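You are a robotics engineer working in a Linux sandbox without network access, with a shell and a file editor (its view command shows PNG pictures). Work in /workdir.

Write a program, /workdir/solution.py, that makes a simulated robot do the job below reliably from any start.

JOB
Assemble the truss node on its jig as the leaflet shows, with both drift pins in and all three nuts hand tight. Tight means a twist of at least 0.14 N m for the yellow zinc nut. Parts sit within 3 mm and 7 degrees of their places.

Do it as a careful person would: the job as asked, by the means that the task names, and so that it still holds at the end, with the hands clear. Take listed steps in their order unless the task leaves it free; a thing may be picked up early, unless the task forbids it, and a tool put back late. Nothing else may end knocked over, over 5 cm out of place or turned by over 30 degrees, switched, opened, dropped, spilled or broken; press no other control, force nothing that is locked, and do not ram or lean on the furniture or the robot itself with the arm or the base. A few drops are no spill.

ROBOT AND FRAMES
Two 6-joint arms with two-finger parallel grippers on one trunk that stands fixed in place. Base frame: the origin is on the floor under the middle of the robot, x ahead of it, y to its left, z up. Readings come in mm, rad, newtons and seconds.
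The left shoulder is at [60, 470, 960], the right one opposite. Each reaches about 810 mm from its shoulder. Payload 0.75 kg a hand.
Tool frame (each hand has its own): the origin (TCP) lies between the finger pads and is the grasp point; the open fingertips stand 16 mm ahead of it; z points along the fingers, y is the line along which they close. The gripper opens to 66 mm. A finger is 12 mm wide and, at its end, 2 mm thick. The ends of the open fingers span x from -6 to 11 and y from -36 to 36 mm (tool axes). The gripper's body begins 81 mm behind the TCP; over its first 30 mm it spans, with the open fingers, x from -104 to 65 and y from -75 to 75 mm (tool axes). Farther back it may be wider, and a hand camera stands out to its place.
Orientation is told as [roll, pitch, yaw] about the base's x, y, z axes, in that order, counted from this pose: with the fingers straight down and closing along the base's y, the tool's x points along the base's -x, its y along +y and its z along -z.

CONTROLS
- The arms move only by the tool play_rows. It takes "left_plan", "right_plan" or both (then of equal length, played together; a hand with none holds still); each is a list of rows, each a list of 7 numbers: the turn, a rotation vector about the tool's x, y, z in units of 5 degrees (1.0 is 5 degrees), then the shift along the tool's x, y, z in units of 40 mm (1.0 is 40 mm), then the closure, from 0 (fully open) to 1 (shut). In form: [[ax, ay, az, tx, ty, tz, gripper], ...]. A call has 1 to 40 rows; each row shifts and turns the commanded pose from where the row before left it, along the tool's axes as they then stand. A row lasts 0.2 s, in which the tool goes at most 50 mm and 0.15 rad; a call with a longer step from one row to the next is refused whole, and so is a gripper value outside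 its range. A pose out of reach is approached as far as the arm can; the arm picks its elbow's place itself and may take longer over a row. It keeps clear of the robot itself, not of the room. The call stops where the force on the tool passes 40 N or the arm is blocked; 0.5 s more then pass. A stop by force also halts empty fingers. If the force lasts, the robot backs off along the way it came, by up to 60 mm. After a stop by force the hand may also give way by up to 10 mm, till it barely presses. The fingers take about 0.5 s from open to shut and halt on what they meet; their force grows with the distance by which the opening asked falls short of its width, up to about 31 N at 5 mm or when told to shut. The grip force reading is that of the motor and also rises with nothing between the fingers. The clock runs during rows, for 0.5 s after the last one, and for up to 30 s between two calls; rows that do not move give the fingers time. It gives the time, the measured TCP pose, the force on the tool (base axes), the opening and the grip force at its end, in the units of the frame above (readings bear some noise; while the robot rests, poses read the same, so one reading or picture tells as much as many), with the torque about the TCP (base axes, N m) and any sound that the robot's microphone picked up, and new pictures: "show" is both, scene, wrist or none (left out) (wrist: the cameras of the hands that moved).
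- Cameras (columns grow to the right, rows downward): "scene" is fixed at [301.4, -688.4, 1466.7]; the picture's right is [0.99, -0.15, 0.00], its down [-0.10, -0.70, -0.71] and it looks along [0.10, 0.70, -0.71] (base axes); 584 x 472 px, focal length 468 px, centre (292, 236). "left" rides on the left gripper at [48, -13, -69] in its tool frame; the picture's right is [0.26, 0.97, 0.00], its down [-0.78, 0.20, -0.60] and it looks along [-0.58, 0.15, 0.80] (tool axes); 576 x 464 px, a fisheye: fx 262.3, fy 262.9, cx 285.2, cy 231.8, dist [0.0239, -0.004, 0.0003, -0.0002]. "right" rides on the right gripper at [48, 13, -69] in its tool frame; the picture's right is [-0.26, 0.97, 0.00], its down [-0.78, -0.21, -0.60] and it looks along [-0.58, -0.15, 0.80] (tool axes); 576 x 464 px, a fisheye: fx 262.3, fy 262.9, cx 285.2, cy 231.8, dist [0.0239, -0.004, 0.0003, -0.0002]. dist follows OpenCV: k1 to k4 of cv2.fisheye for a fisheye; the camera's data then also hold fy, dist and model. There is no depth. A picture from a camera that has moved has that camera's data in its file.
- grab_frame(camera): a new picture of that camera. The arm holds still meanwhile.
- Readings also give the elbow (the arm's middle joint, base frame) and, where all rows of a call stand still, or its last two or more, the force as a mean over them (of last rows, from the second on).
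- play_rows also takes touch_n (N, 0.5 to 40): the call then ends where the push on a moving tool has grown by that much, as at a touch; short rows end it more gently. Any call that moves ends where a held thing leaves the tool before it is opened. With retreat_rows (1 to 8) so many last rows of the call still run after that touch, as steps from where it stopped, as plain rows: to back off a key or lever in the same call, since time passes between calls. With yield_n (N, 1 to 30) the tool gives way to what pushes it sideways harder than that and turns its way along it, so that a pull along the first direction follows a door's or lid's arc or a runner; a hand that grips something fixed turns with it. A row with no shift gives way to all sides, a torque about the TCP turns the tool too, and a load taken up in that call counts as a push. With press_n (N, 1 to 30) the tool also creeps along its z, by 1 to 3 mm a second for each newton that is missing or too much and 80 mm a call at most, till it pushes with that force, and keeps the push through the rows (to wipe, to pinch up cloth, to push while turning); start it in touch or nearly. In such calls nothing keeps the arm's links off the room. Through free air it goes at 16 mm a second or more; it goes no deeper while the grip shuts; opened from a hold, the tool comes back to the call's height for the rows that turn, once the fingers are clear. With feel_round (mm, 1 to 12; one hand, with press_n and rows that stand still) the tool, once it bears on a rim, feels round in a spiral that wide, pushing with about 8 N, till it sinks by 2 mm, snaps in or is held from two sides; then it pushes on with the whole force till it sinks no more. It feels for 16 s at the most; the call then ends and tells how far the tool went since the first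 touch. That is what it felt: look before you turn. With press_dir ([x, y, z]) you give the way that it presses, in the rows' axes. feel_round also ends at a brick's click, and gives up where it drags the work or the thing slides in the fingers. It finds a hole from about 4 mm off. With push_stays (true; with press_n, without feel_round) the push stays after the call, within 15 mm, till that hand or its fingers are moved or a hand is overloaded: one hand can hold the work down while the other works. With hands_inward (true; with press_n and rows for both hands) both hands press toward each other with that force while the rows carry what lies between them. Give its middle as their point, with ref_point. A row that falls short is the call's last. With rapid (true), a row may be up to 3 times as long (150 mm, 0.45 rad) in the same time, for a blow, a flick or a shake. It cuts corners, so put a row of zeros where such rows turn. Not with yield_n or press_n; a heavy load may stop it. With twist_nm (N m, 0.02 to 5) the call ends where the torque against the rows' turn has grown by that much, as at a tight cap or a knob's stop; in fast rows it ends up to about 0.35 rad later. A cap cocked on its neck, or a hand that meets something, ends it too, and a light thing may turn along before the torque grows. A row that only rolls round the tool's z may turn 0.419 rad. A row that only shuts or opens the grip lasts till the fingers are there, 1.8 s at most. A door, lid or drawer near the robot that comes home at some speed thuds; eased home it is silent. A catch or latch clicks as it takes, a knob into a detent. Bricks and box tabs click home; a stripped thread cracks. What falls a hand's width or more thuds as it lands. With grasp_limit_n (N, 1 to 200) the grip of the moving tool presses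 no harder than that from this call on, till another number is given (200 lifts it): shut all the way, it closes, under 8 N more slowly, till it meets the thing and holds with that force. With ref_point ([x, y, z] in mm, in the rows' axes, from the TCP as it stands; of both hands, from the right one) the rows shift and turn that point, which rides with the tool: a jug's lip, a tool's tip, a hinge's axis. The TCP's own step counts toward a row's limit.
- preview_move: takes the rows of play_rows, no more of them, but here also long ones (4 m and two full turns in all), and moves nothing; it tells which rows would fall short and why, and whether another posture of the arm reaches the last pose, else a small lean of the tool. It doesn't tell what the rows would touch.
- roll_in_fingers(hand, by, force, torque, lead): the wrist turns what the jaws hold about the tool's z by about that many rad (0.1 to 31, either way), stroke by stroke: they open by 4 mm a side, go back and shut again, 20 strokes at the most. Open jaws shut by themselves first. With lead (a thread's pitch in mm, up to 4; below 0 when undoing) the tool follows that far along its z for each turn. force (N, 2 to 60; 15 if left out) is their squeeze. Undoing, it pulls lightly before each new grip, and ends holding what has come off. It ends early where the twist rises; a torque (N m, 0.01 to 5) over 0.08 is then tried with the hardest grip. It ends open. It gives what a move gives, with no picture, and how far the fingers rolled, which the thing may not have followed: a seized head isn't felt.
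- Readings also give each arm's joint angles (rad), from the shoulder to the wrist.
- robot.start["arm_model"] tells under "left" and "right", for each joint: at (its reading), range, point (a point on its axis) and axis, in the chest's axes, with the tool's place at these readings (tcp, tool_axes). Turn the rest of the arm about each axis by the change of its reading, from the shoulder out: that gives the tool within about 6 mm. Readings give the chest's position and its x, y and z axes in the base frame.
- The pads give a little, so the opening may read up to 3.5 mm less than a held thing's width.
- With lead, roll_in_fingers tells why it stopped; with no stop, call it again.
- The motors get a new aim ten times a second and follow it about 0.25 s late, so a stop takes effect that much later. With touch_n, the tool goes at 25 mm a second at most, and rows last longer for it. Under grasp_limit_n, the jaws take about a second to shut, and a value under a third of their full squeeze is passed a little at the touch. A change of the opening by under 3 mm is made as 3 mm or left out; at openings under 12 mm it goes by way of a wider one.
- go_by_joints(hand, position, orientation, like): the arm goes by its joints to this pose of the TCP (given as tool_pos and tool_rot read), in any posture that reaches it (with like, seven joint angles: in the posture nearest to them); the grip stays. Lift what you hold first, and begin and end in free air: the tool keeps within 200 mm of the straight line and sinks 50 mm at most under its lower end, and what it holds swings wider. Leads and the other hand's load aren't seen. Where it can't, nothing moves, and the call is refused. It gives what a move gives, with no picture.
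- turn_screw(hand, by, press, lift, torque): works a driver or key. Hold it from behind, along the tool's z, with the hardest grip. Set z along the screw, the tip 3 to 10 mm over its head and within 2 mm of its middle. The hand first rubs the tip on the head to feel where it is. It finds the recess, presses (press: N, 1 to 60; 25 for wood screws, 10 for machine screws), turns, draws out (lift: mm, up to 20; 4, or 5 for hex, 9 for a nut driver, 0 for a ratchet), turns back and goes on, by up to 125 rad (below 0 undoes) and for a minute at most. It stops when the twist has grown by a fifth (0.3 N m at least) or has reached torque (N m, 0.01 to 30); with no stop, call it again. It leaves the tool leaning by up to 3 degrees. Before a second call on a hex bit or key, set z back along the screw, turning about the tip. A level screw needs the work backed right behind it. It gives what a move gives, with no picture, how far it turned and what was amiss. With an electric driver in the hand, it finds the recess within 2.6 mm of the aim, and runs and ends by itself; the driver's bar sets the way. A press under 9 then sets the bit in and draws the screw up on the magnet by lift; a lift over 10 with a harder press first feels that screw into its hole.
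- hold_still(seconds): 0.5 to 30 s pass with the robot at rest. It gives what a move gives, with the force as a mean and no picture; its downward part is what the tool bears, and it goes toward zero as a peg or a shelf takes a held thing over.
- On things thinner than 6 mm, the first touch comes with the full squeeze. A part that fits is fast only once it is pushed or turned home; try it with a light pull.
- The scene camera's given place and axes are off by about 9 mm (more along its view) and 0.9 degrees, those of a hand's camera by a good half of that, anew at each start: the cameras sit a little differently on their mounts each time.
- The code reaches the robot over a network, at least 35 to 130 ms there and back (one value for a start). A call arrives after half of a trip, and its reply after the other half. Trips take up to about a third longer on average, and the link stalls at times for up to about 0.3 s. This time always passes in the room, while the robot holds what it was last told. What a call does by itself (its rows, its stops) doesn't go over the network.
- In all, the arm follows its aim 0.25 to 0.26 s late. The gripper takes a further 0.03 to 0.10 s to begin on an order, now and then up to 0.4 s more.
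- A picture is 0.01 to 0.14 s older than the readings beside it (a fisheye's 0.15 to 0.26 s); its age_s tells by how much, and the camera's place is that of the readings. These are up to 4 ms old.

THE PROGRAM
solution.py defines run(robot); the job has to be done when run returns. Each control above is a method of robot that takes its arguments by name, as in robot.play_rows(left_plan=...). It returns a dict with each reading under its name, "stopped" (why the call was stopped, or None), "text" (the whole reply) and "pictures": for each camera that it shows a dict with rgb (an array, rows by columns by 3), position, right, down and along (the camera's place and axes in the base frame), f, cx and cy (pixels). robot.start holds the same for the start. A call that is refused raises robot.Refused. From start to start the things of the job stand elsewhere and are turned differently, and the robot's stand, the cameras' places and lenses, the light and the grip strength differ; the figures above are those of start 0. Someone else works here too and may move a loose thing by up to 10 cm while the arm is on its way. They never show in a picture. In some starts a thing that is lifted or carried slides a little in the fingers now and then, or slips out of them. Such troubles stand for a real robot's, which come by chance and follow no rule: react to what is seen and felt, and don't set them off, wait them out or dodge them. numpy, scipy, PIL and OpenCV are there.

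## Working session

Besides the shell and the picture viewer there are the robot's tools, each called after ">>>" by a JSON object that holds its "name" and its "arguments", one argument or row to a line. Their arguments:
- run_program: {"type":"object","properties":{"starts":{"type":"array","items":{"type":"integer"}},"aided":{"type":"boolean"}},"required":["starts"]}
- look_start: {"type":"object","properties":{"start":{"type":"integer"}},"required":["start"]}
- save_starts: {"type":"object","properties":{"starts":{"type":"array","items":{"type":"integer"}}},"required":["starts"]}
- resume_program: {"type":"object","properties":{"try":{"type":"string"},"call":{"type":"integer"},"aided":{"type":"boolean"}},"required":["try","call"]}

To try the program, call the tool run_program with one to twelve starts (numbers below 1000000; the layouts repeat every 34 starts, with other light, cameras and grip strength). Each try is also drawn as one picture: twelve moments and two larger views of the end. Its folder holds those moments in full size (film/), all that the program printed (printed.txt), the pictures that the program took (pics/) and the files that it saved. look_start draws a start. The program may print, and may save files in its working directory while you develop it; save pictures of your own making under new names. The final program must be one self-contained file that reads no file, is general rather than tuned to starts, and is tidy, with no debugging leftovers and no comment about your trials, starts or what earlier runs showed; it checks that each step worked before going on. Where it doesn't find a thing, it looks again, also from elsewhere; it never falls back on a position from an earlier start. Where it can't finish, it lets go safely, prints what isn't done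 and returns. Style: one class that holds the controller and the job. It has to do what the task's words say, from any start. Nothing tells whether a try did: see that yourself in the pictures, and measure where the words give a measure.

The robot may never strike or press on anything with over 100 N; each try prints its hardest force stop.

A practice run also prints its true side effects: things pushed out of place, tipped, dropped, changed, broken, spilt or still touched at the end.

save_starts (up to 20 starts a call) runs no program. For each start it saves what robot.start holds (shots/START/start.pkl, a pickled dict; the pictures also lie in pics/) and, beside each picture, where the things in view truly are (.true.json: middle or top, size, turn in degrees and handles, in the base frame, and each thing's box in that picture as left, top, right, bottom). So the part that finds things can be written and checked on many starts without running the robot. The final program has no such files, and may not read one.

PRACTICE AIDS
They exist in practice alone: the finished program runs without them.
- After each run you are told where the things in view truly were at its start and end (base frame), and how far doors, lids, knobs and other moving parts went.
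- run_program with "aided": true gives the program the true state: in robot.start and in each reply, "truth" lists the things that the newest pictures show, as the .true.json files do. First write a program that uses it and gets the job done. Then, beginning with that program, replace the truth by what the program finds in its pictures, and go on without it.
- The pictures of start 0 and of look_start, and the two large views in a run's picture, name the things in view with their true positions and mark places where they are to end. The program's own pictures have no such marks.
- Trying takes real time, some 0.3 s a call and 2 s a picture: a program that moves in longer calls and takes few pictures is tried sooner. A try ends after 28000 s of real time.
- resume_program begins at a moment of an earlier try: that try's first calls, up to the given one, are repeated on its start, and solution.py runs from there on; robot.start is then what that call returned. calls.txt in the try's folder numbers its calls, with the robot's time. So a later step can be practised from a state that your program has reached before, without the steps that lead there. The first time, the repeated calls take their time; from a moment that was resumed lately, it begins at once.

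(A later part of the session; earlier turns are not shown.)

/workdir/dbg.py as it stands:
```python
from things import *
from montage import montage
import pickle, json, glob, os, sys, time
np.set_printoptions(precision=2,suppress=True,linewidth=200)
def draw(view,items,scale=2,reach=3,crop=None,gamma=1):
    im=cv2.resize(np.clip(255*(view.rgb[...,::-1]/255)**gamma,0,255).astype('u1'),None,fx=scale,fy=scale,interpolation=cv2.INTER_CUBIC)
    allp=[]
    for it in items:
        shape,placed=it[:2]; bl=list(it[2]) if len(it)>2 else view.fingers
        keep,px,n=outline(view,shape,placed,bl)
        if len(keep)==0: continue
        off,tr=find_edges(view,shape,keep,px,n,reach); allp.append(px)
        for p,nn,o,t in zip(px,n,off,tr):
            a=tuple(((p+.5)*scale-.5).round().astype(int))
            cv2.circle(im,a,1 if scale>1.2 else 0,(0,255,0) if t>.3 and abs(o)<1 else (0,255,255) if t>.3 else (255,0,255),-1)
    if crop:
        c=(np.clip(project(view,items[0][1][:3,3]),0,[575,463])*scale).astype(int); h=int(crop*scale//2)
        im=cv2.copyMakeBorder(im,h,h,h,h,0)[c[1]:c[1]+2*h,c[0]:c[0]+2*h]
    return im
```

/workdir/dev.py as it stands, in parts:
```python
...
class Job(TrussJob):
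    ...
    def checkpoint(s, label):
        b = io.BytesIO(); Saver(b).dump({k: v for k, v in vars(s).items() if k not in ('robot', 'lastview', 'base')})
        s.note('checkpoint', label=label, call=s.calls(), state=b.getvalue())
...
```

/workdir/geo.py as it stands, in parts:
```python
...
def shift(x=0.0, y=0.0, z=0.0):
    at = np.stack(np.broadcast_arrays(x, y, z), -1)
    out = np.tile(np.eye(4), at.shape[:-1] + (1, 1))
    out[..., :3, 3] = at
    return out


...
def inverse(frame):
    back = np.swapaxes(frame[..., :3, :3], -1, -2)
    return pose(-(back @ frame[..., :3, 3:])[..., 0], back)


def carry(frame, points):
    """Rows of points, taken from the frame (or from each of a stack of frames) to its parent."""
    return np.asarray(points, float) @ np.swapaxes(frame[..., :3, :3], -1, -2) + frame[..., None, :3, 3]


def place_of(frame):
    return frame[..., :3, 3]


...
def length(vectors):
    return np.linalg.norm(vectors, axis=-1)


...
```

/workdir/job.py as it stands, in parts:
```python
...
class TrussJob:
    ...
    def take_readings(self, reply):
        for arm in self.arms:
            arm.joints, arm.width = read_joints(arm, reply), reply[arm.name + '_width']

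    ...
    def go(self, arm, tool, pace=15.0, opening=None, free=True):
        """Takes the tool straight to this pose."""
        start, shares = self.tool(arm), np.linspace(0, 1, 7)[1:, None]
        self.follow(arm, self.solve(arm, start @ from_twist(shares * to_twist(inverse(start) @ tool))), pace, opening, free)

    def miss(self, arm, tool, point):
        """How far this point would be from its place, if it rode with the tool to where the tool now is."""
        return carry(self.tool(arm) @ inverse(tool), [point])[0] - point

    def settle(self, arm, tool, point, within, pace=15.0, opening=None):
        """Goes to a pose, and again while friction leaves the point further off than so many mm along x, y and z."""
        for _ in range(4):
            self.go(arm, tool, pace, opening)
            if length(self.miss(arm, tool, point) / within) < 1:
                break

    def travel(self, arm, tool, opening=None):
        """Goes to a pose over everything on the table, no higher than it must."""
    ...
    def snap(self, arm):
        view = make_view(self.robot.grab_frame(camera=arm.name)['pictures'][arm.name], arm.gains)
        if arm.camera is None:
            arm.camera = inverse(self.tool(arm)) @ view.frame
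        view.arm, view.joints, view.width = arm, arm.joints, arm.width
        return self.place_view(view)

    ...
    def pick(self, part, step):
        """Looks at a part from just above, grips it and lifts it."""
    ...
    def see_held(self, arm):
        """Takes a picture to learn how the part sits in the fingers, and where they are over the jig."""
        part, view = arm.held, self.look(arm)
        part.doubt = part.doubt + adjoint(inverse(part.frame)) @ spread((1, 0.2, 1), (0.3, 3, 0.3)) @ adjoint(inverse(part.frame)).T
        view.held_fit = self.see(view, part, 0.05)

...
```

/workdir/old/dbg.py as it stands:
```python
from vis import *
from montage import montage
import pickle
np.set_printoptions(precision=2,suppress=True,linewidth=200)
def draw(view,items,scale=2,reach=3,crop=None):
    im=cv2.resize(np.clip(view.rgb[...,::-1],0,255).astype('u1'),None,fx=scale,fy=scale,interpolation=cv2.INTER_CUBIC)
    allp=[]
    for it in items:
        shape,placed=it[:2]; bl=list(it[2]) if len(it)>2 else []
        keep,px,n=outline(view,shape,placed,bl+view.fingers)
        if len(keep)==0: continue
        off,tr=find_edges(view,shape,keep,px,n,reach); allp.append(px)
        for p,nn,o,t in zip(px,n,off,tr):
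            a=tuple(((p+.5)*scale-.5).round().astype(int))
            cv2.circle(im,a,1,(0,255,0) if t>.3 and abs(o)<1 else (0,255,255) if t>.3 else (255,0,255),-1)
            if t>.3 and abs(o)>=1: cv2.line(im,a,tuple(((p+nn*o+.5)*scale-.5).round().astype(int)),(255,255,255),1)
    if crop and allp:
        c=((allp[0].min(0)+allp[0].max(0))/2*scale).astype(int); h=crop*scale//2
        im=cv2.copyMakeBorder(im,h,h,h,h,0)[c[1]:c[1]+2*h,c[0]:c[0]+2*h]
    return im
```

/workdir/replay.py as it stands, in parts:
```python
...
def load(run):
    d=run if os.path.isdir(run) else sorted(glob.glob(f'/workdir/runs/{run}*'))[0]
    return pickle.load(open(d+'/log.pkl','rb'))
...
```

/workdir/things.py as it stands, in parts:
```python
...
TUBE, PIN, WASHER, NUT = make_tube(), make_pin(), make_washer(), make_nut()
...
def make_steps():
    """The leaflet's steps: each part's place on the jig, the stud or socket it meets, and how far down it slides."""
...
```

```bash
cd /workdir && sed -n 340,680p job.py; cat dev.py; cat mk.sh res.sh
```

```text
            best = scores.argmax()
            found.append(climb(evidence, views, kind, poses[best], doubts[best], self.random, 8, 100))
            scores[distance(carry(inverse(found[-1][0]), place_of(poses)), kind.shape.hulls) < 8] = 0
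            scores[length(place_of(poses) - place_of(poses[best])) < 12] = 0
        return sorted(found, key=lambda pair: -pair[1])

    def gaps(self, points, *ignored):
        """How far each point is from the table and from all that stands on it."""
        return np.minimum(distance(points, self.obstacles(*ignored)), points[..., 2] - TABLE)

    def is_free(self, kind, frame):
        """Whether a part could be at this pose: not within another thing, and not one that is known already."""
        inside = self.gaps(carry(frame, kind.probe.points[kind.probe.weight > 0])) < -4
        others = [length(place_of(part.frame) - place_of(frame)) for part in self.parts
                  if part.kind is kind and not part.arm]
        return inside.mean() < (0.55 if kind is PIN and lean(frame) < 0.3 else 0.25) and min(others, default=99) > 15

    def likelihood(self, part):
        """How likely a part is to lie as it seems to: best on a seat, and hardly in the air."""
        seats = [carry(body.frame, [seat])[0] for body in self.furniture
                 for kind, seat in body.kind.seats if kind is part.kind]
        if any(length(seat - place_of(part.frame)) < 12 for seat in seats):
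            return 4.0
        afloat = self.gaps(carry(part.frame, part.kind.points), self.leaflet).min()
        return ramp(afloat, *((13, 4) if part.kind is NUT else (60, 18))) * (0.7 if lean(part.frame) > 0.2 else 1)

    def missing(self, kind):
        return kind.count - sum(part.kind is kind for part in self.parts)

    def find_parts(self, views, kinds):
        """Adds the missing parts of these kinds that the views show."""
        for kind in filter(self.missing, kinds):
            found = []
            for frame, score in self.candidates(kind, views):
                if score > 0.4 and self.is_free(kind, frame):
                    part = self.examine(kind, frame, views, 4, 1.0)
                    part.score = part.count * score * self.likelihood(part)
                    found.append(part)
            self.found = found
            for part in sorted(found, key=lambda part: -part.score):
                if self.missing(kind) and part.share > 0.3 and part.score > 0 and self.is_free(kind, part.frame):
                    self.parts.append(part)
            self.find_stands()

    def find_stands(self):
        """Places each stand so that as many loose parts as possible lie on its seats."""
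        for stand in (HOLDER, REST):
            pairs = [(np.array(seat), place_of(part.frame)) for kind, seat in stand.seats
                     for part in self.parts if part.kind is kind and not part.arm]
            known = next((body for body in self.furniture if body.kind is stand), None)
            frames = [known.frame] if known else []
            for (seat_a, at_a), (seat_b, at_b) in combinations(pairs, 2):
                yaw = wrap(np.arctan2(*(at_b - at_a)[1::-1]) - np.arctan2(*(seat_b - seat_a)[1::-1]))
                if abs(yaw) < 70 * DEGREE and length(seat_b - seat_a) > 1:
                    frames.append(shift(*(at_a + at_b)[:2] / 2, TABLE) @ rot_z(yaw) @ shift(*-(seat_a + seat_b)[:2] / 2))
            counts = [sum(length(carry(frame, [seat])[0] - at) < 7 for seat, at in pairs) for frame in frames]
            if max(counts, default=0) >= 2:
                self.furniture = [body for body in self.furniture if body is not known]
                self.furniture.append(Record(kind=stand, frame=frames[np.argmax(counts)]))

    def look(self, arm):
        view = self.snap(arm)
        self.calibrate_on_jig(view)
        return view

    def look_round(self, arm, aside=(0, 0, 0)):
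        views = []
        for x, y, z, yaw in self.SURVEY:
            self.travel(arm, shift(*aside) @ self.stand(arm, x, y, z, yaw), WIDEST)
            views.append(self.look(arm) if self.jig else self.snap(arm))
        return views

    def survey(self):
        for arm in self.arms:
            self.set_aim(arm, self.solve(arm, self.stand(arm, *self.PARKING)))
        views = [view for arm in self.arms for view in self.look_round(arm)]
        if not self.find_jig(views):
            raise RuntimeError("the jig wasn't found")
        views = [self.place_view(view) for view in views]
        frame, score = self.find_upright(LEAFLET, views, (560, -300, -0.5), (850, 300, 0.5))
        if score > 1:
            self.leaflet = Record(kind=LEAFLET, frame=frame)
            self.furniture.append(self.leaflet)
        self.find_parts(views, KINDS)

    def look_near(self, point):
        """Two views of a place from well above it, by the arm that reaches there best."""
        tilts, options = np.arange(0, 60, 10) * DEGREE, []
        for arm in self.arms:
            bearing = np.arctan2(*(point - arm.shoulder)[1::-1])
            tools = (shift(*point) @ rot_z(bearing) @ shift(y=np.array([[-50], [50]])) @ rot_y(-tilts) @ DOWN
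                     @ shift(z=-190))
            costs = strain(self.solve(arm, tools)).sum(0) + 4 * tilts ** 2 + 0.5 * arm.parked
            options.append((costs.min(), arm, tools[:, costs.argmin()]))
        cost, arm, tools = min(options, key=lambda option: option[0])
        views = []
        for tool in tools if np.isfinite(cost) else []:
            self.travel(arm, tool, WIDEST)
            views.append(self.look(arm))
        return views

    def lose(self, part, message):
        """Forgets a part, keeping where it was last known to be, and gives up the move."""
        self.parts = [other for other in self.parts if other is not part]
        self.last_seen = place_of(self.tool(part.arm) @ part.frame if part.arm else part.frame)
        if part.arm:
            self.set_load(part.arm, 0)
            part.arm.held = None
        raise RuntimeError(f'the {part.kind.name} {message}')

    def search(self, kind):
        """Looks for a missing part: first where one was lost, then all round, beginning with the arm in use."""
        count, point, self.last_seen = self.missing(kind), self.last_seen, None
        views = self.look_near(np.r_[point[:2], TABLE + 20]) if point is not None else []
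        for arm in [None] + sorted(self.arms, key=lambda arm: arm.parked):
            views += self.look_round(arm, self.random.uniform(-25, 25, 3)) if arm else []
            if views:
                self.find_parts([self.place_view(view) for view in views], [kind])
            if self.missing(kind) < count:
                break

    def inspect(self, arm, part, mm=4.0):
        """Takes a close look at a part that lies somewhere."""
        view = self.look(arm)
        found = view.trial = self.examine(part.kind, part.frame, [view], mm, 0.15, part)
        if found.share < 0.45 or found.count < 20:
            self.lose(part, "isn't where it was")
        part.frame, part.doubt = found.frame, found.doubt

    # ------------------------------------------------------------ planning

    def reach_costs(self, arm, tools, mass):
        """The cost of the arm's posture, with this mass in the hand, at each pose of the tool and a little above it."""
        costs = np.full(tools.shape[:-2], np.inf)
        near = length(place_of(tools) - HAND * tools[..., :3, 2] - arm.shoulder) < 606
        joints = self.solve(arm, tools[near])
        costs[near] = strain(joints) + 0.3 * strain(self.solve(arm, shift(z=30) @ tools[near]))
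        if mass > 0.1:
            costs[near] += 4 * np.maximum(shoulder_load(arm, joints, mass) - SHOULDER_LIMIT + 0.8, 0) ** 2
        return costs

    def crowding(self, tools, widths, hulls):
        """The cost of what is near the hand as it comes down to each of these grips."""
        def room(points):
            return np.minimum(nearness(points, hulls, 6), points[..., 2] - TABLE).min(-1)

        wide = carry(tools, hand_points(widths + 2 * self.GAP))
        tips = carry(tools, hand_points(widths))[:, np.flatnonzero(hand_points(0)[:, 2] > 10)]
        touch = np.minimum(room(wide), room(tips))
        side = np.min([room(wide + (0, 0, rise)) for rise in (5, 14, 28)] + [room(tips + (0, 0, 5))], 0)
        return np.where((touch > -1.5) & (side > -0.5), 3 * ramp(touch, 0, -1.5) + 4 * ramp(side, 4.5, -0.5) ** 2, np.inf)

    def holds(self, arm, kind, frames, grips, hulls=None):
        """For each of the frames and each grip: the least cost among the part's twins, and that twin."""
        seats = kind.twins[:, None] @ grips.frames
        axes = (frames[0] @ seats)[..., 2, :3]
        twins, which = np.nonzero((axes[..., 2] < -0.3) & (np.abs(axes[..., 1]) < 0.6))
        tools = frames[:, None] @ seats[twins, which]
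        costs = self.reach_costs(arm, tools, kind.mass) + 2 * axes[twins, which, 1] ** 2
        if hulls is not None:
            able = np.isfinite(costs)
            costs[able] += self.crowding(tools[able], np.broadcast_to(grips.widths[which], able.shape)[able], hulls)
        table = np.full((len(frames),) + seats.shape[:2], np.inf)
        table[:, twins, which] = costs
        return table.min(1), kind.twins[table.argmin(1)]

    def plan(self, part, step, arms):
        """The cheapest next move of a part by one of these arms: to its step's place, or to a spot for a new grip."""
        kind, hulls = part.kind, self.obstacles(part)
        grips = kind.grips
        if part.arm:
            grips = Record(frames=inverse(part.frame)[None], widths=np.array([part.arm.width]), costs=np.zeros(1))

        def holds(arm, frame, grips):
            costs, twins = self.holds(arm, kind, frame[None], grips, hulls)
            return costs[0], frame @ twins[0]

        def best_move(frame, step, extra):
            moves = []
            for arm, (costs, sources) in zip(arms, starts):
                onward, targets = holds(arm, frame, grips)
                total = costs + grips.costs + onward + extra
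                best = total.argmin()
                moves.append(Record(arm=arm, cost=total[best], tool=sources[best] @ grips.frames[best], step=step,
                                    width=grips.widths[best], target=inverse(self.jig.frame) @ targets[best]))
            return min(moves, key=lambda move: move.cost)

        starts = [(np.zeros(1), np.eye(4)[None]) if part.arm else holds(arm, part.frame, grips) for arm in arms]
        moves = [best_move(self.jig.frame @ step.frame, step, 0)] if step else []
        if step and moves[0].cost < 3:
            return moves[0]
        spots, spot_costs = make_spots(kind)
        spots = self.jig.frame @ spots
        free = nearness(carry(spots, kind.points) + (0, 0, 14), hulls, 13).min(1) > 12
        free &= nearness(carry(spots, kind.points), hulls[len(JIG.shape.hulls):], 20).min(1) > 19
        spots, spot_costs = spots[free], spot_costs[free] + 2.5
        ends = [holds(arm, self.jig.frame @ step.frame, kind.grips)[0] + kind.grips.costs if step else kind.grips.costs
                for arm in self.arms]
        there = np.min([(self.holds(arm, kind, spots, grips)[0] + costs + grips.costs).min(1)
                        for arm, (costs, _) in zip(arms, starts)], 0)
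        onward = np.min([(self.holds(arm, kind, spots, kind.grips)[0] + costs).min(1)
                         for arm, costs in zip(self.arms, ends)], 0)
        for index in np.argsort(there + onward + spot_costs)[:3]:
            rest = min((holds(arm, spots[index], kind.grips)[0] + costs).min() for arm, costs in zip(self.arms, ends))
            moves.append(best_move(spots[index], None, rest + spot_costs[index]))
        return min(moves, key=lambda move: move.cost)

    # ------------------------------------------------------------ handling

    def pick(self, part, step):
        """Looks at a part from just above, grips it and lifts it."""
        move = self.plan(part, step, self.arms)
        for _ in range(3):
            if not np.isfinite(move.cost):
                raise RuntimeError(f'no grip was found for the {part.kind.name}')
            arm, seen_from = move.arm, move.tool
            self.travel(arm, shift(z=self.HOVER) @ move.tool, WIDEST)
            self.inspect(arm, part)
            move = self.plan(part, step, [arm])
            change = to_twist(inverse(seen_from) @ move.tool)
            if np.isfinite(move.cost) and length(change[:3]) < 15 and length(change[3:]) < 0.6:
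                break
        else:
            raise RuntimeError(f"the {part.kind.name} wasn't seen clearly")
        tips = carry(move.tool, [TIP])[0]
        self.go(arm, shift(z=22) @ move.tool, 25)
        self.settle(arm, shift(z=12) @ move.tool, tips, (1.2, 1.2, 3), 10, move.width + 2 * self.GAP)
        self.go(arm, shift(z=-1.0 * (part.kind is WASHER)) @ move.tool, 6, free=False)
        part.frame = inverse(self.tool(arm)) @ part.frame
        self.set_fingers(arm, 0)
        part.frame[1, 3], part.doubt, part.arm, arm.held = 0, spread(2, 4), arm, part
        self.check_grip(arm, move.width)
        self.set_load(arm, part.kind.mass)
        self.lift(arm, 50 if part.kind is PIN else 35)
        self.check_grip(arm, move.width)
        self.see_held(arm)

    def check_grip(self, arm, width):
        if not -4.5 < arm.width - width < 3.5:
            raise RuntimeError(f"the {arm.held.kind.name} isn't in the {arm.name} hand")

    def see_held(self, arm):
        """Takes a picture to learn how the part sits in the fingers, and where they are over the jig."""
        part, view = arm.held, self.look(arm)
        part.doubt = part.doubt + adjoint(inverse(part.frame)) @ spread((1, 0.2, 1), (0.3, 3, 0.3)) @ adjoint(inverse(part.frame)).T
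        view.held_fit = self.see(view, part, 0.05)

    def place(self, arm, move):
        """Sets the held part down at the move's target, over its stud or into its socket if it has one."""
        part, step = arm.held, move.step
        entry = step.entry if step else 0

        def tool(rise):
            return shift(z=rise) @ self.jig.frame @ move.target @ inverse(part.frame)

        def axis(rise):
            return carry(self.jig.frame, [step.axis + (0, 0, 55) if step else place_of(move.target)])[0]

        self.travel(arm, tool(entry + 22))
        self.see_held(arm)
        self.go(arm, tool(entry + 6), 10)
        for _ in range(5 if step else 0):
            self.see_held(arm)
            self.settle(arm, tool(entry + 3), axis(0), (0.7, 0.7, 2.5), 6)
            self.go(arm, tool(entry - 8), 4, free=False)
            if self.miss(arm, tool(entry - 8), axis(0))[2] < 4:
                break
            self.go(arm, tool(entry + 7), 8)
        else:
            if step:
                raise RuntimeError(f"the {step.name} didn't go on")
        self.go(arm, tool(-1.5), 6, free=False)
        self.set_load(arm, 0)
        self.go(arm, tool(-1.5), 6, free=False)
        self.release(arm, self.jig.frame @ move.target)

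    def release(self, arm, frame):
        part = arm.held
        self.set_fingers(arm, min(arm.width + 2 * self.GAP, WIDEST))
        part.frame, part.arm, arm.held = frame, None, None
        self.set_load(arm, 0)
        self.go(arm, shift(z=self.HOVER) @ self.tool(arm), 12)
        self.set_fingers(arm, WIDEST)
        self.inspect(arm, part, 2.0)

    def offset(self, part, step):
        """How far a part is from its step's place, in mm and in rad."""
        errors = to_twist(inverse(self.jig.frame @ step.frame @ part.kind.twins) @ part.frame)
        return length(errors[0, :3]), length(errors[:, 3:]).min() if part.kind.half[0] > 20 else lean(part.frame)

    def attempt(self, step):
        """One move toward a step: a search, or a part taken to its place or to a spot for a new grip."""
        held = [arm.held for arm in self.arms if arm.held]
        loose = held or [part for part in self.parts if part.kind is step.kind and not part.step]
        if not loose:
            return self.search(step.kind)
        goal = place_of(self.jig.frame @ step.frame)
        part = min(loose, key=lambda part: length(place_of(part.frame) - goal))
        if not part.arm:
            self.pick(part, step)
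        self.place(part.arm, self.plan(part, step, [part.arm]))
        mm, angle = self.offset(part, step)
        if mm < 2.5 and angle < 5 * DEGREE:
            part.step = step.name

    def done(self, step):
        return any(part.step == step.name for part in self.parts)

    def do_step(self, step):
        for _ in range(5):
            try:
                if not self.done(step):
                    self.attempt(step)
            except RuntimeError as mishap:
                print(f'{step.name}: {mishap}')
                if any(arm.held for arm in self.arms):
                    raise
        return self.done(step)

    def run(self):
        if not self.jig:
            self.survey()
        for step in make_steps()[:8]:
            if not self.do_step(step):
                print('not done', step.name)
                break
        for arm in self.arms:
            self.park(arm)


def run(robot):
    TrussJob(robot).run()


import pickle, time, traceback, io, glob
RESUME = None
SHARED = {k: globals()[k] for k in ('JIG', 'LEAFLET', 'HOLDER', 'REST', 'TUBE', 'PIN', 'WASHER', 'NUT', 'LONG_BRACE', 'SHORT_BRACE')}
class Saver(pickle.Pickler):
    def persistent_id(s, o): return next((k for k, v in SHARED.items() if v is o), None) if type(o) is Record else None
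class Loader(pickle.Unpickler):
    def persistent_load(s, k): return SHARED[k]
class Logged:
    def __init__(s, robot):
        s.r = robot; s.start = robot.start; s.Refused = robot.Refused; s.job = None
        s.log = [dict(name='start', k={}, o=s.strip(robot.start))]
    def strip(s, o):
        o = dict(o)
        o['pictures'] = {c: {**{k: v for k, v in p.items() if k != 'rgb'}, 'png': cv2.imencode('.png', p['rgb'], [16, 1])[1].tobytes()} for c, p in (o.get('pictures') or {}).items()}
        return o
    def note(s, what, **k): s.log.append(dict(name='note', what=what, **k))
    def __getattr__(s, name):
        def call(**k):
            j = s.job
            state = {a.name: dict(aim=a.aim, drift=a.drift, offsets=a.offsets.copy(), held=a.held.kind.name if a.held else None) for a in j.arms} if j else None
            stack = [f.name for f in traceback.extract_stack()[:-1] if f.filename == __file__] if '__file__' in globals() else [f.name for f in traceback.extract_stack()[-9:-1]]
            try: o = getattr(s.r, name)(**k)
            except Exception as e:
                s.log.append(dict(name='refused', k=k, e=str(e))); raise
            s.log.append(dict(name=name, k=k, o=s.strip(o), state=state, stack=stack, cpu=time.process_time()))
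            return o
        return call
def run(robot):
    r = Logged(robot)
    try:
        r.job = Job(r)
        if RESUME: r.job.restore(*RESUME)
        r.job.run()
    except Exception:
        print(traceback.format_exc()[-900:])
    finally:
        pickle.dump(r.log, open('log.pkl', 'wb'))
class Job(TrussJob):
    def note(s, what, **k): s.robot.note(what, **k)
    def match(s, view, kind, guess, doubt, blockers):
        fit = super().match(view, kind, guess, doubt, blockers)
        if not hasattr(view, 'index'): view.index = None
        return fit
    def snap(s, arm):
        v = super().snap(arm); v.index = sum(e['name'] != 'note' for e in getattr(s.robot, 'log', [0])) - 1; s.lastview = v; return v
    def look(s, arm):
        before = s.tool(arm); v = super().look(arm); d = to_twist(inverse(before) @ s.tool(arm))
        s.note('jig', view=v.index, arm=arm.name, share=v.fit.share, count=v.fit.count, placed=v.fit.placed, change=d, camera=arm.camera, frame=v.frame, jig=s.jig.frame)
        return v
    def see_held(s, arm):
        before = arm.held.frame; super().see_held(arm); v = s.lastview; f = v.held_fit
        s.note('held', view=v.index, kind=arm.held.kind.name, share=f.share, count=f.count, placed=inverse(arm.camera) @ arm.held.frame, change=to_twist(arm.held.frame @ inverse(before)), width=arm.width, frame=arm.held.frame)
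    def inspect(s, arm, part, *a):
        before = part.frame
        try: super().inspect(arm, part, *a)
        finally:
            v = s.lastview; t = v.trial
            s.note('inspect', view=v.index, kind=part.kind.name, share=t.share, count=t.count, placed=inverse(v.frame) @ t.frame, change=place_of(t.frame) - place_of(before), frame=t.frame, onjig=inverse(s.jig.frame) @ t.frame)
    def go(s, arm, tool, *a, **k):
        super().go(arm, tool, *a, **k)
        s.note('go', by=traceback.extract_stack()[-2].name, miss=s.miss(arm, tool, carry(tool, [TIP])[0]), turn=to_twist(inverse(tool) @ s.tool(arm))[3:], z=tool[2, 3])
    def follow(s, arm, way, *a, **k):
        q0 = arm.joints; super().follow(arm, way, *a, **k)
        s.note('follow', arm=arm.name, q0=q0, way=np.atleast_2d(way), q=arm.joints, aim=arm.aim, drift=arm.drift, load=arm.load, by=traceback.extract_stack()[-2].name, free=k.get('free', a[2] if len(a) > 2 else True))
    def plan(s, part, step, arms):
        t = time.process_time(); m = super().plan(part, step, arms)
        s.note('plan', kind=part.kind.name, held=bool(part.arm), arm=m.arm.name, cost=m.cost, step=m.step.name if m.step else None, target=m.target, tool=m.tool, took=time.process_time() - t)
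        return m
    def find_parts(s, views, kinds):
        super().find_parts(views, kinds)
        s.note('parts', parts=[(p.kind.name, p.frame, p.share) for p in s.parts], jig=s.jig.frame)
    base = 0
    def calls(s): return s.base + sum(e['name'] not in ('note', 'refused') for e in s.robot.log) - 1
    def checkpoint(s, label):
        b = io.BytesIO(); Saver(b).dump({k: v for k, v in vars(s).items() if k not in ('robot', 'lastview', 'base')})
        s.note('checkpoint', label=label, call=s.calls(), state=b.getvalue())
    def restore(s, run, call):
        log = pickle.load(open(glob.glob(f'/workdir/runs/{run}*/log.pkl')[0], 'rb'))
        e = next(e for e in log if e.get('what') == 'checkpoint' and e['call'] == call)
        fresh = s.arms; vars(s).update(Loader(io.BytesIO(e['state'])).load()); s.base = call
        for a, f in zip(s.arms, fresh): vars(a).update({**vars(f), **vars(a)})
    def attempt(s, step):
        s.checkpoint(step.name); return super().attempt(step)
#!/bin/bash
cd /workdir
{ cat geo.py; for f in vis.py arm.py things.py job.py; do tail -n +2 $f; done; cat /dev/null "$@"; } > solution.py
python -c "import ast;ast.parse(open('solution.py').read())"
#!/bin/bash
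# res.sh RUN CALL [more files]: build a dev solution that restores that checkpoint
cd /workdir; echo "RESUME = ('$1', $2)" > tmp/resume.py; shift; shift; ./mk.sh dev.py tmp/resume.py "$@"
```

View /workdir/start0/pics/000_scene.png

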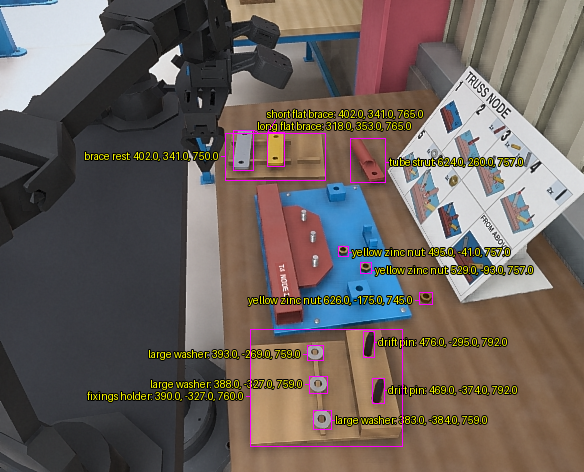

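```bash
cd /workdir && ls runs | tail -12 && ls runs/019_start0 && python show.py 019_start0 0 1000 -q | grep "==" ; cat show.py | head -50; cat shots/0/pics/*scene*.true.json | head -c 3000
```

```text
010_start7
011_start0
012_start0
013_start0
014_start0
015_start0
016_start0
017_start0
018_start0
019_start0
019_start11
019_start20
calls.txt
film
film.png
log.pkl
pics
printed.txt
solution.py
== tube strut call 28 index 28
== long brace call 57 index 57
== short brace call 80 index 80
== short brace call 101 index 101
== left drift pin call 125 index 125
== left drift pin call 173 index 173
== left drift pin call 210 index 210
== left drift pin call 233 index 233
== left drift pin call 255 index 255
== right drift pin call 279 index 279
== right drift pin call 290 index 290
== middle washer call 314 index 314
== left washer call 341 index 341
== left washer call 366 index 366
== left washer call 391 index 391
== left washer call 418 index 418
== left washer call 450 index 450
from replay import *
def show(run, first=0, last=999):
    log=load(run); i=-1
    for e in log:
        if e['name']!='note': i+=1
        if not first<=i<=last: continue
        if e['name']=='note':
            w=e['what']
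            if w=='jig': print(f"   jig v{e['view']} share {e['share']:.2f} n {e['count']:.0f} change {e['change'][:3]} {e['change'][3:]/DEGREE}")
            elif w=='held': print(f"   held {e['kind']} v{e['view']} share {e['share']:.2f} n {e['count']:.0f} change {e['change'][:3]} {e['change'][3:]/DEGREE} w {e['width']}")
            elif w=='inspect': print(f"   inspect {e['kind']} v{e['view']} share {e['share']:.2f} n {e['count']:.0f} change {e['change']} at {e['frame'][:3,3]} onjig {e['onjig'][:3,3]} yaw {heading(e['onjig'])/DEGREE:.1f} lean {lean(e['onjig'])/DEGREE:.1f}")
            elif w=='go' and '-q' in sys.argv: pass
            elif w=='go': print(f"   go {e['by']} miss {e['miss']} turn {e['turn']/DEGREE} z {e['z']:.1f}")
            elif w=='plan': print(f"   plan {e['kind']} held {e['held']} {e['arm']} cost {e['cost']:.2f} -> {e['step']} {e['target'][:3,3]} toolz {e['tool'][:3,2]} took {e['took']:.1f}")
            elif w=='parts': print('   parts', [(k,f[:3,3].round().tolist(),round(s,2)) for k,f,s in e['parts']])
            elif w=='follow': pass
            elif w=='checkpoint': print('==',e['label'],'call',e['call'],'index',i)
            else: print('  ',w,{k:v for k,v in e.items() if k not in('name','what')})
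        elif e['name']=='refused': print(i,'refused',e['e'][:200])
        elif e['name']!='start' and ('-v' in sys.argv or e['o'].get('stopped')):
            o=e['o']; h=next((h for h in('left','right') if h+'_plan' in e['k']),e['k'].get('hand'))
            if h: print(i,e['name'],'/'.join(e['stack'][-4:]),len(e['k'].get(h+'_plan',[])),'t',o['t'],h,o[h+'_tool_pos'],'w',o[h+'_width'],'F',o[h+'_contact_force'],o['stopped'] or '')
if __name__=='__main__':
    a=[x for x in sys.argv[1:] if x[0]!='-']; show(a[0],*map(int,a[1:]))
{"time_s": 0.0, "things": [{"name": "long flat brace", "centre": [318.0, 353.0, 765.0], "size": [170.0, 40.0, 8.0], "yaw": -98.0, "tilt": 0, "foot_top_z": [761.0, 769.0], "box": [233, 130, 253, 170]}, {"name": "short flat brace", "centre": [402.0, 341.0, 765.0], "size": [140.0, 40.0, 8.0], "yaw": -98.0, "tilt": 0, "foot_top_z": [761.0, 769.0], "box": [267, 132, 284, 166]}, {"name": "tube strut", "centre": [624.0, 260.0, 757.0], "size": [40.0, 160.0, 34.0], "yaw": 4.0, "tilt": 0, "foot_top_z": [740.0, 774.0], "box": [350, 138, 385, 182]}, {"name": "drift pin", "centre": [476.0, -295.0, 792.0], "size": [13.0, 13.0, 85.0], "yaw": -95.0, "tilt": 0, "foot_top_z": [750.0, 835.0], "box": [363, 331, 374, 357]}, {"name": "drift pin", "centre": [469.0, -374.0, 792.0], "size": [13.0, 13.0, 85.0], "yaw": -95.0, "tilt": 0, "foot_top_z": [750.0, 835.0], "box": [372, 378, 384, 403]}, {"name": "large washer", "centre": [393.0, -269.0, 759.0], "size": [28.0, 28.0, 3.0], "yaw": -95.0, "tilt": 0, "foot_top_z": [758.0, 761.0], "box": [307, 345, 323, 360]}, {"name": "large washer", "centre": [388.0, -327.0, 759.0], "size": [28.0, 28.0, 3.0], "yaw": -95.0, "tilt": 0, "foot_top_z": [758.0, 761.0], "box": [309, 376, 327, 393]}, {"name": "large washer", "centre": [383.0, -384.0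, 759.0], "size": [28.0, 28.0, 3.0], "yaw": -95.0, "tilt": 0, "foot_top_z": [758.0, 761.0], "box": [313, 410, 331, 429]}, {"name": "yellow zinc nut", "centre": [495.0, -41.0, 757.0], "size": [19.0, 22.0, 10.0], "yaw": -89.0, "tilt": 0, "foot_top_z": [752.0, 762.0], "box": [338, 246, 348, 256]}, {"name": "yellow zinc nut", "centre": [626.0, -175.0, 745.0], "size": [19.0, 22.0, 10.0], "yaw": -173.0, "tilt": 0, "foot_top_z": [740.0, 750.0], "box": [419, 292, 432, 304]}, {"name": "yellow zinc nut", "centre": [529.0, -93.0, 757.0], "size": [19.0, 22.0, 10.0], "yaw": 176.0, "tilt": 0, "foot_top_z": [752.0, 762.0], "box": [360, 262, 371, 273]}, {"name": "brace rest", "centre": [402.0, 341.0, 750.0], "size": [200.0, 250.0, 21.0], "yaw": -98.0, "tilt": 0, "foot_top_z": [740.0, 761.0], "box": [225, 133, 325, 180]}, {"name": "fixings holder", "centre": [390.0, -327.0, 760.0], "size": [170.0, 225.0, 40.0], "yaw": -95.0, "tilt": 0, "foot_top_z": [740.0, 780.0], "box": [250, 329, 402, 446]}]}
```

```bash
cd /workdir && cat > tmp/e1.py <<'EOF'
class Job(Job):
    def run(s):
        step = make_steps()[8]
        goal = place_of(s.jig.frame @ step.frame)
        part = min([p for p in s.parts if p.kind is NUT], key=lambda p: length(place_of(p.frame) - goal))
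        s.arms.reverse()
        arms = s.arms; s.arms = arms[::-1]
        arm = s.arms[1]
        plan = s.plan
        s.plan = lambda part, step, arms: plan(part, step, [arm])
        s.pick(part, step)
        move = s.plan(part, step, [arm])
        def tool(rise): return shift(z=rise) @ s.jig.frame @ move.target @ inverse(part.frame)
        axis = carry(s.jig.frame, [step.axis + (0, 0, 55)])[0]
        s.travel(arm, tool(33)); s.see_held(arm)
        s.go(arm, tool(18), 10); s.see_held(arm)
        s.settle(arm, tool(14.5), axis, (0.7, 0.7, 2.5), 6)
        s.see_held(arm)
        s.checkpoint('over')
        s.go(arm, tool(8), 3, free=False)
        print('miss', s.miss(arm, tool(11.5), axis), 'toolz', s.tool(arm)[:3, 2], arm.joints)
        s.see_held(arm)
        s.checkpoint('on')
        for i in range(3):
            o = s.robot.roll_in_fingers(hand=arm.name, by=15.0, force=15, torque=0.2, lead=1.75)
            s.take_readings(o)
            print(o['text'][:700]); print({k: v for k, v in o.items() if not k.startswith(('left', 'right', 'text', 'chest'))})
            print('miss', s.miss(arm, tool(0), axis))
            s.snap(arm)
        o = s.robot.roll_in_fingers(hand=arm.name, by=15.0, force=15, torque=0.2, lead=1.75)
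        print(o['text'][:300]); s.take_readings(o); s.snap(arm)
EOF
./res.sh 019_start0 341 tmp/e1.py
```

```text
(no output)
```

>>> {"name": "resume_program", "arguments": {
  "try": "019_start0",
  "call": 341
}}

```text
start 0: the program ran to its end; ended at 623 s after 0 calls; force stops 0; side effects: none; picture: runs/020_start0/film.png
truly, at the start (base frame, mm): long flat brace middle [318.0, 353.0, 765.0], turned -98.0 degrees; short flat brace middle [402.0, 341.0, 765.0], turned -98.0 degrees; tube strut middle [624.0, 260.0, 757.0], turned 4.0 degrees; drift pin middle [476.0, -295.0, 792.0], turned -95.0 degrees; drift pin middle [469.0, -374.0, 792.0], turned -95.0 degrees; large washer middle [393.0, -269.0, 759.0], turned -95.0 degrees; large washer middle [388.0, -327.0, 759.0], turned -95.0 degrees; large washer middle [383.0, -384.0, 759.0], turned -95.0 degrees; yellow zinc nut middle [495.0, -41.0, 757.0], turned -89.0 degrees; yellow zinc nut middle [626.0, -175.0, 745.0], turned -173.0 degrees; yellow zinc nut middle [529.0, -93.0, 757.0], turned 176.0 degrees; brace rest middle [402.0, 341.0, 750.0], turned -98.0 degrees; fixings holder middle [390.0, -327.0, 760.0], turned -95.0 degrees
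truly, at the end (base frame, mm): long flat brace middle [474.0, 93.0, 780.0], turned 45.0 degrees; short flat brace middle [462.0, -123.0, 780.0], turned 135.0 degrees; tube strut middle [495.0, -20.0, 780.0], turned -89.0 degrees; drift pin middle [520.0, 139.0, 795.0], turned 17.0 degrees; drift pin middle [498.0, -158.0, 794.0], turned -42.0 degrees; large washer middle [436.0, -20.0, 786.0], turned -64.0 degrees; large washer middle [388.0, -327.0, 759.0], turned -95.0 degrees; large washer middle [383.0, -385.0, 759.0], turned -96.0 degrees; yellow zinc nut middle [495.0, -41.0, 757.0], turned -89.0 degrees; yellow zinc nut middle [626.0, -175.0, 745.0], turned -173.0 degrees; yellow zinc nut middle [529.0, -93.0, 757.0], turned 176.0 degrees; brace rest middle [402.0, 341.0, 750.0], turned -98.0 degrees; fixings holder middle [391.0, -327.0, 760.0], turned -96.0 degrees; truss node leaflet middle [776.0, 18.0, 873.0], turned -88.0 degrees
Traceback (most recent call last):
  File "solution.py", line 1501, in run
    r.job.run()
    ~~~~~~~~~^^
  File "solution.py", line 1563, in run
    s.pick(part, step)
    ~~~~~~^^^^^^^^^^^^
  File "solution.py", line 1349, in pick
    raise RuntimeError(f'no grip was found for the {part.kind.name}')
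RuntimeError: no grip was found for the nut
```

```bash
cd /workdir && sed -i 's/key=lambda p: length(place_of(p.frame) - goal))/key=lambda p: length(place_of(p.frame) - (529, -93, 757)))/' tmp/e1.py && ./res.sh 019_start0 341 tmp/e1.py
```

```text
(no output)
```

>>> {"name": "resume_program", "arguments": {
  "try": "019_start0",
  "call": 341
}}

```text
start 0: the program ran to its end; ended at 645 s after 16 calls; force stops 0; side effects: node nut2 is still touched; picture: runs/021_start0/film.png
truly, at the start (base frame, mm): long flat brace middle [318.0, 353.0, 765.0], turned -98.0 degrees; short flat brace middle [402.0, 341.0, 765.0], turned -98.0 degrees; tube strut middle [624.0, 260.0, 757.0], turned 4.0 degrees; drift pin middle [476.0, -295.0, 792.0], turned -95.0 degrees; drift pin middle [469.0, -374.0, 792.0], turned -95.0 degrees; large washer middle [393.0, -269.0, 759.0], turned -95.0 degrees; large washer middle [388.0, -327.0, 759.0], turned -95.0 degrees; large washer middle [383.0, -384.0, 759.0], turned -95.0 degrees; yellow zinc nut middle [495.0, -41.0, 757.0], turned -89.0 degrees; yellow zinc nut middle [626.0, -175.0, 745.0], turned -173.0 degrees; yellow zinc nut middle [529.0, -93.0, 757.0], turned 176.0 degrees; brace rest middle [402.0, 341.0, 750.0], turned -98.0 degrees; fixings holder middle [390.0, -327.0, 760.0], turned -95.0 degrees
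truly, at the end (base frame, mm): long flat brace middle [474.0, 93.0, 780.0], turned 45.0 degrees; short flat brace middle [462.0, -123.0, 780.0], turned 135.0 degrees; tube strut middle [495.0, -20.0, 780.0], turned -89.0 degrees; drift pin middle [520.0, 139.0, 795.0], turned 17.0 degrees; drift pin middle [498.0, -158.0, 794.0], turned -42.0 degrees; large washer middle [436.0, -20.0, 786.0], turned -64.0 degrees; large washer middle [388.0, -327.0, 759.0], turned -95.0 degrees; large washer middle [383.0, -385.0, 759.0], turned -96.0 degrees; yellow zinc nut middle [495.0, -41.0, 757.0], turned -89.0 degrees; yellow zinc nut middle [626.0, -175.0, 745.0], turned -173.0 degrees; yellow zinc nut middle [435.0, -20.0, 808.0], turned -149.0 degrees; brace rest middle [402.0, 341.0, 750.0], turned -98.0 degrees; fixings holder middle [391.0, -327.0, 760.0], turned -96.0 degrees; truss node leaflet middle [776.0, 18.0, 873.0], turned -88.0 degrees
Traceback (most recent call last):
  File "solution.py", line 1501, in run
    r.job.run()
    ~~~~~~~~~^^
  File "solution.py", line 1571, in run
    s.checkpoint('over')
    ~~~~~~~~~~~~^^^^^^^^
  File "solution.py", line 1543, in checkpoint
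    b = io.BytesIO(); Saver(b).dump({k: v for k, v in vars(s).items() if k not in ('robot', 'lastview', 'base')})
                      ~~~~~~~~~~~~~^^^^^^^^^^^^^^^^^^^^^^^^^^^^^^^^^^^^^^^^^^^^^^^^^^^^^^^^^^^^^^^^^^^^^^^^^^^^^^
AttributeError: Can't get local object 'Job.run.<locals>.<lambda>'
```

```bash
cd /workdir && sed -i "s/if k not in ('robot', 'lastview', 'base')})/if k not in ('robot', 'lastview', 'base') and not callable(v)})/" dev.py && ./res.sh 019_start0 341 tmp/e1.py
```

```text
(no output)
```

>>> {"name": "resume_program", "arguments": {
  "try": "019_start0",
  "call": 341
}}

```text
start 0: the program ran to its end; ended at 728 s after 27 calls; force stops 0; side effects: none; picture: runs/022_start0/film.png
truly, at the start (base frame, mm): long flat brace middle [318.0, 353.0, 765.0], turned -98.0 degrees; short flat brace middle [402.0, 341.0, 765.0], turned -98.0 degrees; tube strut middle [624.0, 260.0, 757.0], turned 4.0 degrees; drift pin middle [476.0, -295.0, 792.0], turned -95.0 degrees; drift pin middle [469.0, -374.0, 792.0], turned -95.0 degrees; large washer middle [393.0, -269.0, 759.0], turned -95.0 degrees; large washer middle [388.0, -327.0, 759.0], turned -95.0 degrees; large washer middle [383.0, -384.0, 759.0], turned -95.0 degrees; yellow zinc nut middle [495.0, -41.0, 757.0], turned -89.0 degrees; yellow zinc nut middle [626.0, -175.0, 745.0], turned -173.0 degrees; yellow zinc nut middle [529.0, -93.0, 757.0], turned 176.0 degrees; brace rest middle [402.0, 341.0, 750.0], turned -98.0 degrees; fixings holder middle [390.0, -327.0, 760.0], turned -95.0 degrees
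truly, at the end (base frame, mm): long flat brace middle [474.0, 93.0, 780.0], turned 45.0 degrees; short flat brace middle [462.0, -123.0, 780.0], turned 135.0 degrees; tube strut middle [495.0, -20.0, 780.0], turned -89.0 degrees; drift pin middle [520.0, 139.0, 795.0], turned 17.0 degrees; drift pin middle [498.0, -158.0, 794.0], turned -42.0 degrees; large washer middle [436.0, -20.0, 786.0], turned -64.0 degrees; large washer middle [388.0, -327.0, 759.0], turned -95.0 degrees; large washer middle [383.0, -385.0, 759.0], turned -96.0 degrees; yellow zinc nut middle [495.0, -41.0, 757.0], turned -89.0 degrees; yellow zinc nut middle [626.0, -175.0, 745.0], turned -173.0 degrees; yellow zinc nut middle [435.0, -20.0, 801.0], turned 9.0 degrees; brace rest middle [402.0, 341.0, 750.0], turned -98.0 degrees; fixings holder middle [391.0, -327.0, 760.0], turned -96.0 degrees; truss node leaflet middle [776.0, 18.0, 873.0], turned -88.0 degrees
right_contact_force: [1.3, -0.2, 0.1]
right_ft_torque: [-0.03, -0.13, 0.07]
right_width: 18.6
right_gripper_force: 14.8
right_joint angles: [0.871, 0.892, 0.0, 0.984, 0.016, 1.138, 2.737]
right_elbow: [234.9, -263.0, 1101.8]
chest position: [0.0, 0.0, 960.0]
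chest axes: [[1.0, 0.0, 0.0], [0.0, 1.0, 0.0], [0.0, 0.0, 1.0]]
fing
{'stopped': 'the arm has no room for the strokes', 't': 686.1, 'fingers rolled': 3.386, 'strokes': 5, 'pictures': {}}
miss [ 0.62060412  0.91817154 11.16294283]
t: 723.0
left_tool_pos: [325.0, 450.3, 950.3]
left_tool_rot: [-0.009, 0.01, 0.036]
left_contact_force: [0.3, 1.2, -0.1]
left_mean force: [0.09, 0.01, 0.08]
left_ft_torque: [0.02, -0.02, 0.0]
left_width: 65.8
left_gripper_force: 0.1
left_joint angles: [0.066, -0.225, 0.0, 2.192, 0.01, 1.185, 0.098]
left_elbow: [51.1, 471.0, 1266.0]
right_tool_pos: [433.2, -23.0, 821.9]
right_tool_rot: [0.068, -0.108, 0.471]
right_contact_force: [-5.2, -5.3, -0.9]
right_mean force: [-4.12, -4.83, -0.4]
right_ft_torque: [0.03, -0.07, 0.02]
right_width: 0.0
right_gripper_force: 17.1
right_joint angles: [0.867, 0.881, 0.0, 0.976, 0.023, 1.159, 0.384]
right_elbow: [234.1, -264.1, 1104.8]
chest position: [0.0, 0.0,
{'stopped': 'the grip shut on nothing', 't': 723.0, 'fingers rolled': 0.14, 'strokes': 1, 'pictures': {}}
miss [-5.25788556 -5.15016375 19.02029928]
t: 725.2
left_tool_pos: [325.0, 450.3, 950.3]
left_tool_rot: [-0.009, 0.01, 0.036]
left_contact_force: [-0.6, 0.3, 0.4]
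left_mean force: [-0.16, -0.26, -0.06]
left_ft_torque: [-0.02, 0.02, 0.02]
left_width: 65.8
left_gripper_force: 0.0
left_joint angles: [0.066, -0.225, 0.0, 2.192, 0.01, 1.185, 0.098]
left_elbow: [51.1, 471.0, 1266.0]
right_tool_pos: [433.4, -22.8, 822.2]
right_tool_rot: [0.068, -0.11, 0.471]
right_contact_force: [-3.4, -4.6, 0.3]
right_mean force: [-3.62, -4.31, -0.27]
right_ft_torque: [0.03, -0.1, -0.02]
right_width: 0.0
right_gripper_force: 17.1
right_joint angles: [0.867, 0.881, 0.0, 0.976, 0.023, 1.159, 0.384]
right_elbow: [234.1, -264.1, 1104.8]
chest position: [0.0, 0
{'stopped': 'the jaws are shut, and hold nothing', 't': 725.2, 'fingers rolled': 0.0, 'strokes': 0, 'pictures': {}}
miss [-5.04183825 -4.9550863  19.31778411]
t: 727.5
left_tool_pos: [325.0, 450.3, 950.3]
left_tool_rot: [-0.009, 0.01, 0.036]
left_contact_force: [-0.1, 0.4, 0.1]
left_mean force: [-0.04, -0.02, -0.22]
left_ft_torque: [-0.01, 0.0, 0.02]
left_width: 65.8
left_gripper_force: 0.1
left_joint angles: [0.066, -0.225, 0.0, 2.192, 0.01, 1.185, 0.098
```

```bash
cd /workdir && python show.py 022_start0 0 100 -v | cut -c1-220; python - <<'EOF'
from replay import *
log=load('022_start0')
for e in log:
    if e['name']=='roll_in_fingers':
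        t=e['o']['text']; print(t[t.index('chest axes'):][60:]); print('--')
EOF
tail -12 runs/022_start0/calls.txt | cut -c1-200
```

```text
   plan nut held False right cost 0.25 -> middle nut [75.  0. 52.] toolz [ 0.16  0.05 -0.98] took 0.1
1 go_by_joints run/pick/travel/set_aim 0 t 623.9 right [437.0, -11.8, 849.5] w 66.1 F [-0.5, 0.6, -2.3] 
2 play_rows travel/follow/follow/play 14 t 627.4 right [532.3, -90.3, 817.4] w 66.1 F [1.8, 1.6, 1.8] 
   jig v3 share 0.55 n 66 change [-0.01  0.06  0.49] [-0.02 -0.01 -0.01]
   inspect nut v3 share 0.58 n 52 change [-0.92 -0.39  0.31] at [530.32 -93.54 756.87] onjig [168.73 -73.02  16.64] yaw -156.7 lean 0.0
   plan nut held False right cost 0.25 -> middle nut [75.  0. 52.] toolz [ 0.16  0.07 -0.98] took 0.1
4 play_rows go/follow/follow/play 6 t 629.7 right [528.5, -88.9, 789.7] w 66.1 F [-3.3, -2.6, 2.0] 
   go pick miss [-1.69  0.52 -2.12] turn [-0.16  0.35 -0.29] z 792.9
5 play_rows go/follow/follow/play 4 t 631.1 right [530.6, -90.1, 782.8] w 29.0 F [1.2, 0.4, 2.2] 
   go settle miss [ 0.59 -0.8   0.9 ] turn [ 0.12 -0.06  0.08] z 782.9
6 play_rows go/follow/follow/play 7 t 633.1 right [530.7, -89.6, 770.2] w 29.0 F [-0.4, 0.2, 2.2] 
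   go pick miss [ 0.89 -0.28  0.3 ] turn [-0.08 -0.23  0.13] z 770.9
7 play_rows run/pick/set_fingers/play 2 t 634.4 right [531.0, -89.2, 769.7] w 18.0 F [1.7, 1.1, 4.4] 
8 play_rows go/follow/follow/play 7 t 636.4 right [530.8, -89.0, 805.1] w 18.0 F [1.8, 1.3, -3.1] 
   go lift miss [-0.42  0.5   0.41] turn [-0.09  0.05 -0.17] z 805.7
   jig v9 share 0.60 n 41 change [0. 0. 0.] [0. 0. 0.]
   held nut v9 share 0.48 n 37 change [0.17 0.48 0.19] [ 2.1  -2.19 -0.41] w 18.0
   plan nut held True right cost 0.33 -> middle nut [75.  0. 52.] toolz [-0.14 -0.04 -0.99] took 0.0
10 go_by_joints run/run/travel/set_aim 0 t 637.5 right [530.6, -88.9, 805.9] w 18.0 F [0.3, -0.2, -3.7] 
11 play_rows travel/follow/follow/play 14 t 640.9 right [436.7, -15.6, 839.1] w 18.0 F [0.9, 1.2, 1.6] 
   jig v12 share 0.57 n 136 change [ 0.15  0.33 -0.18] [-0.04  0.03 -0.  ]
   held nut v12 share 0.48 n 37 change [ 0.15 -0.12 -0.71] [-0.38  0.54 -0.24] w 18.0
13 play_rows go/follow/follow/play 6 t 643.1 right [436.0, -16.0, 821.3] w 18.0 F [1.4, 1.3, 1.2] 
   go run miss [-0.35 -0.22 -0.48] turn [ 0.23  0.28 -0.13] z 824.0
   jig v14 share 0.67 n 124 change [-0.01 -0.16 -0.21] [ 0.03 -0.01 -0.  ]
   held nut v14 share 0.64 n 49 change [-0.12  0.03 -0.08] [-0.04  0.41 -0.07] w 18.0
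15 play_rows go/follow/follow/play 4 t 644.8 right [435.4, -15.2, 817.7] w 18.0 F [8.9, 10.2, -1.7] 
   go settle miss [-0.79  0.58 -0.18] turn [-0.11  0.19 -0.16] z 820.4
16 play_rows go/follow/follow/play 3 t 646.0 right [435.8, -16.3, 817.5] w 18.0 F [6.2, 7.8, -2.3] 
   go settle miss [-0.28 -0.44 -0.37] turn [-0.05 -0.11  0.1 ] z 820.4
   jig v17 share 0.71 n 126 change [0.04 0.03 0.04] [ 0.    0.01 -0.02]
   held nut v17 share 0.66 n 50 change [ 0.18  0.03 -0.07] [ 0.1  -0.52 -0.04] w 18.0
== over call 358 index 17
18 play_rows go/follow/follow/play 7 t 648.3 right [436.2, -15.6, 813.5] w 18.0 F [-8.5, -8.5, 1.2] 
   go run miss [0.01 0.08 2.09] turn [ 0.15 -0.28 -0.03] z 813.9
   jig v19 share 0.72 n 122 change [ 0.06 -0.05 -0.04] [ 0.01  0.01 -0.  ]
   held nut v19 share 0.71 n 54 change [ 0.23  0.02 -0.19] [ 0.07 -1.42 -0.17] w 18.0
== on call 360 index 19
20 roll_in_fingers run/run 0 t 686.1 right [433.0, -23.1, 813.1] w 18.6 F [1.3, -0.2, 0.1] the arm has no room for the strokes
22 roll_in_fingers run/run 0 t 723.0 right [433.2, -23.0, 821.9] w 0.0 F [-5.2, -5.3, -0.9] the grip shut on nothing
24 roll_in_fingers run/run 0 t 725.2 right [433.4, -22.8, 822.2] w 0.0 F [-3.4, -4.6, 0.3] the jaws are shut, and hold nothing
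26 roll_in_fingers run/run 0 t 727.5 right [433.5, -22.6, 822.4] w 0.0 F [-2.7, -4.0, -0.1] the jaws are shut, and hold nothing
0]]
fingers rolled: 3.386
strokes: 5
stopped: the arm has no room for the strokes
--
0]]
fingers rolled: 0.14
strokes: 1
stopped: the grip shut on nothing
--
0]]
fingers rolled: 0.0
strokes: 0
stopped: the jaws are shut, and hold nothing
--
0]]
fingers rolled: 0.0
strokes: 0
stopped: the jaws are shut, and hold nothing
--
357 646.0 s play_rows
358 646.2 s grab_frame
359 648.3 s play_rows
360 648.4 s grab_frame
361 686.1 s roll_in_fingers
362 686.2 s grab_frame
363 723.0 s roll_in_fingers
364 723.1 s grab_frame
365 725.2 s roll_in_fingers
366 725.3 s grab_frame
367 727.5 s roll_in_fingers
368 727.6 s grab_frame
```

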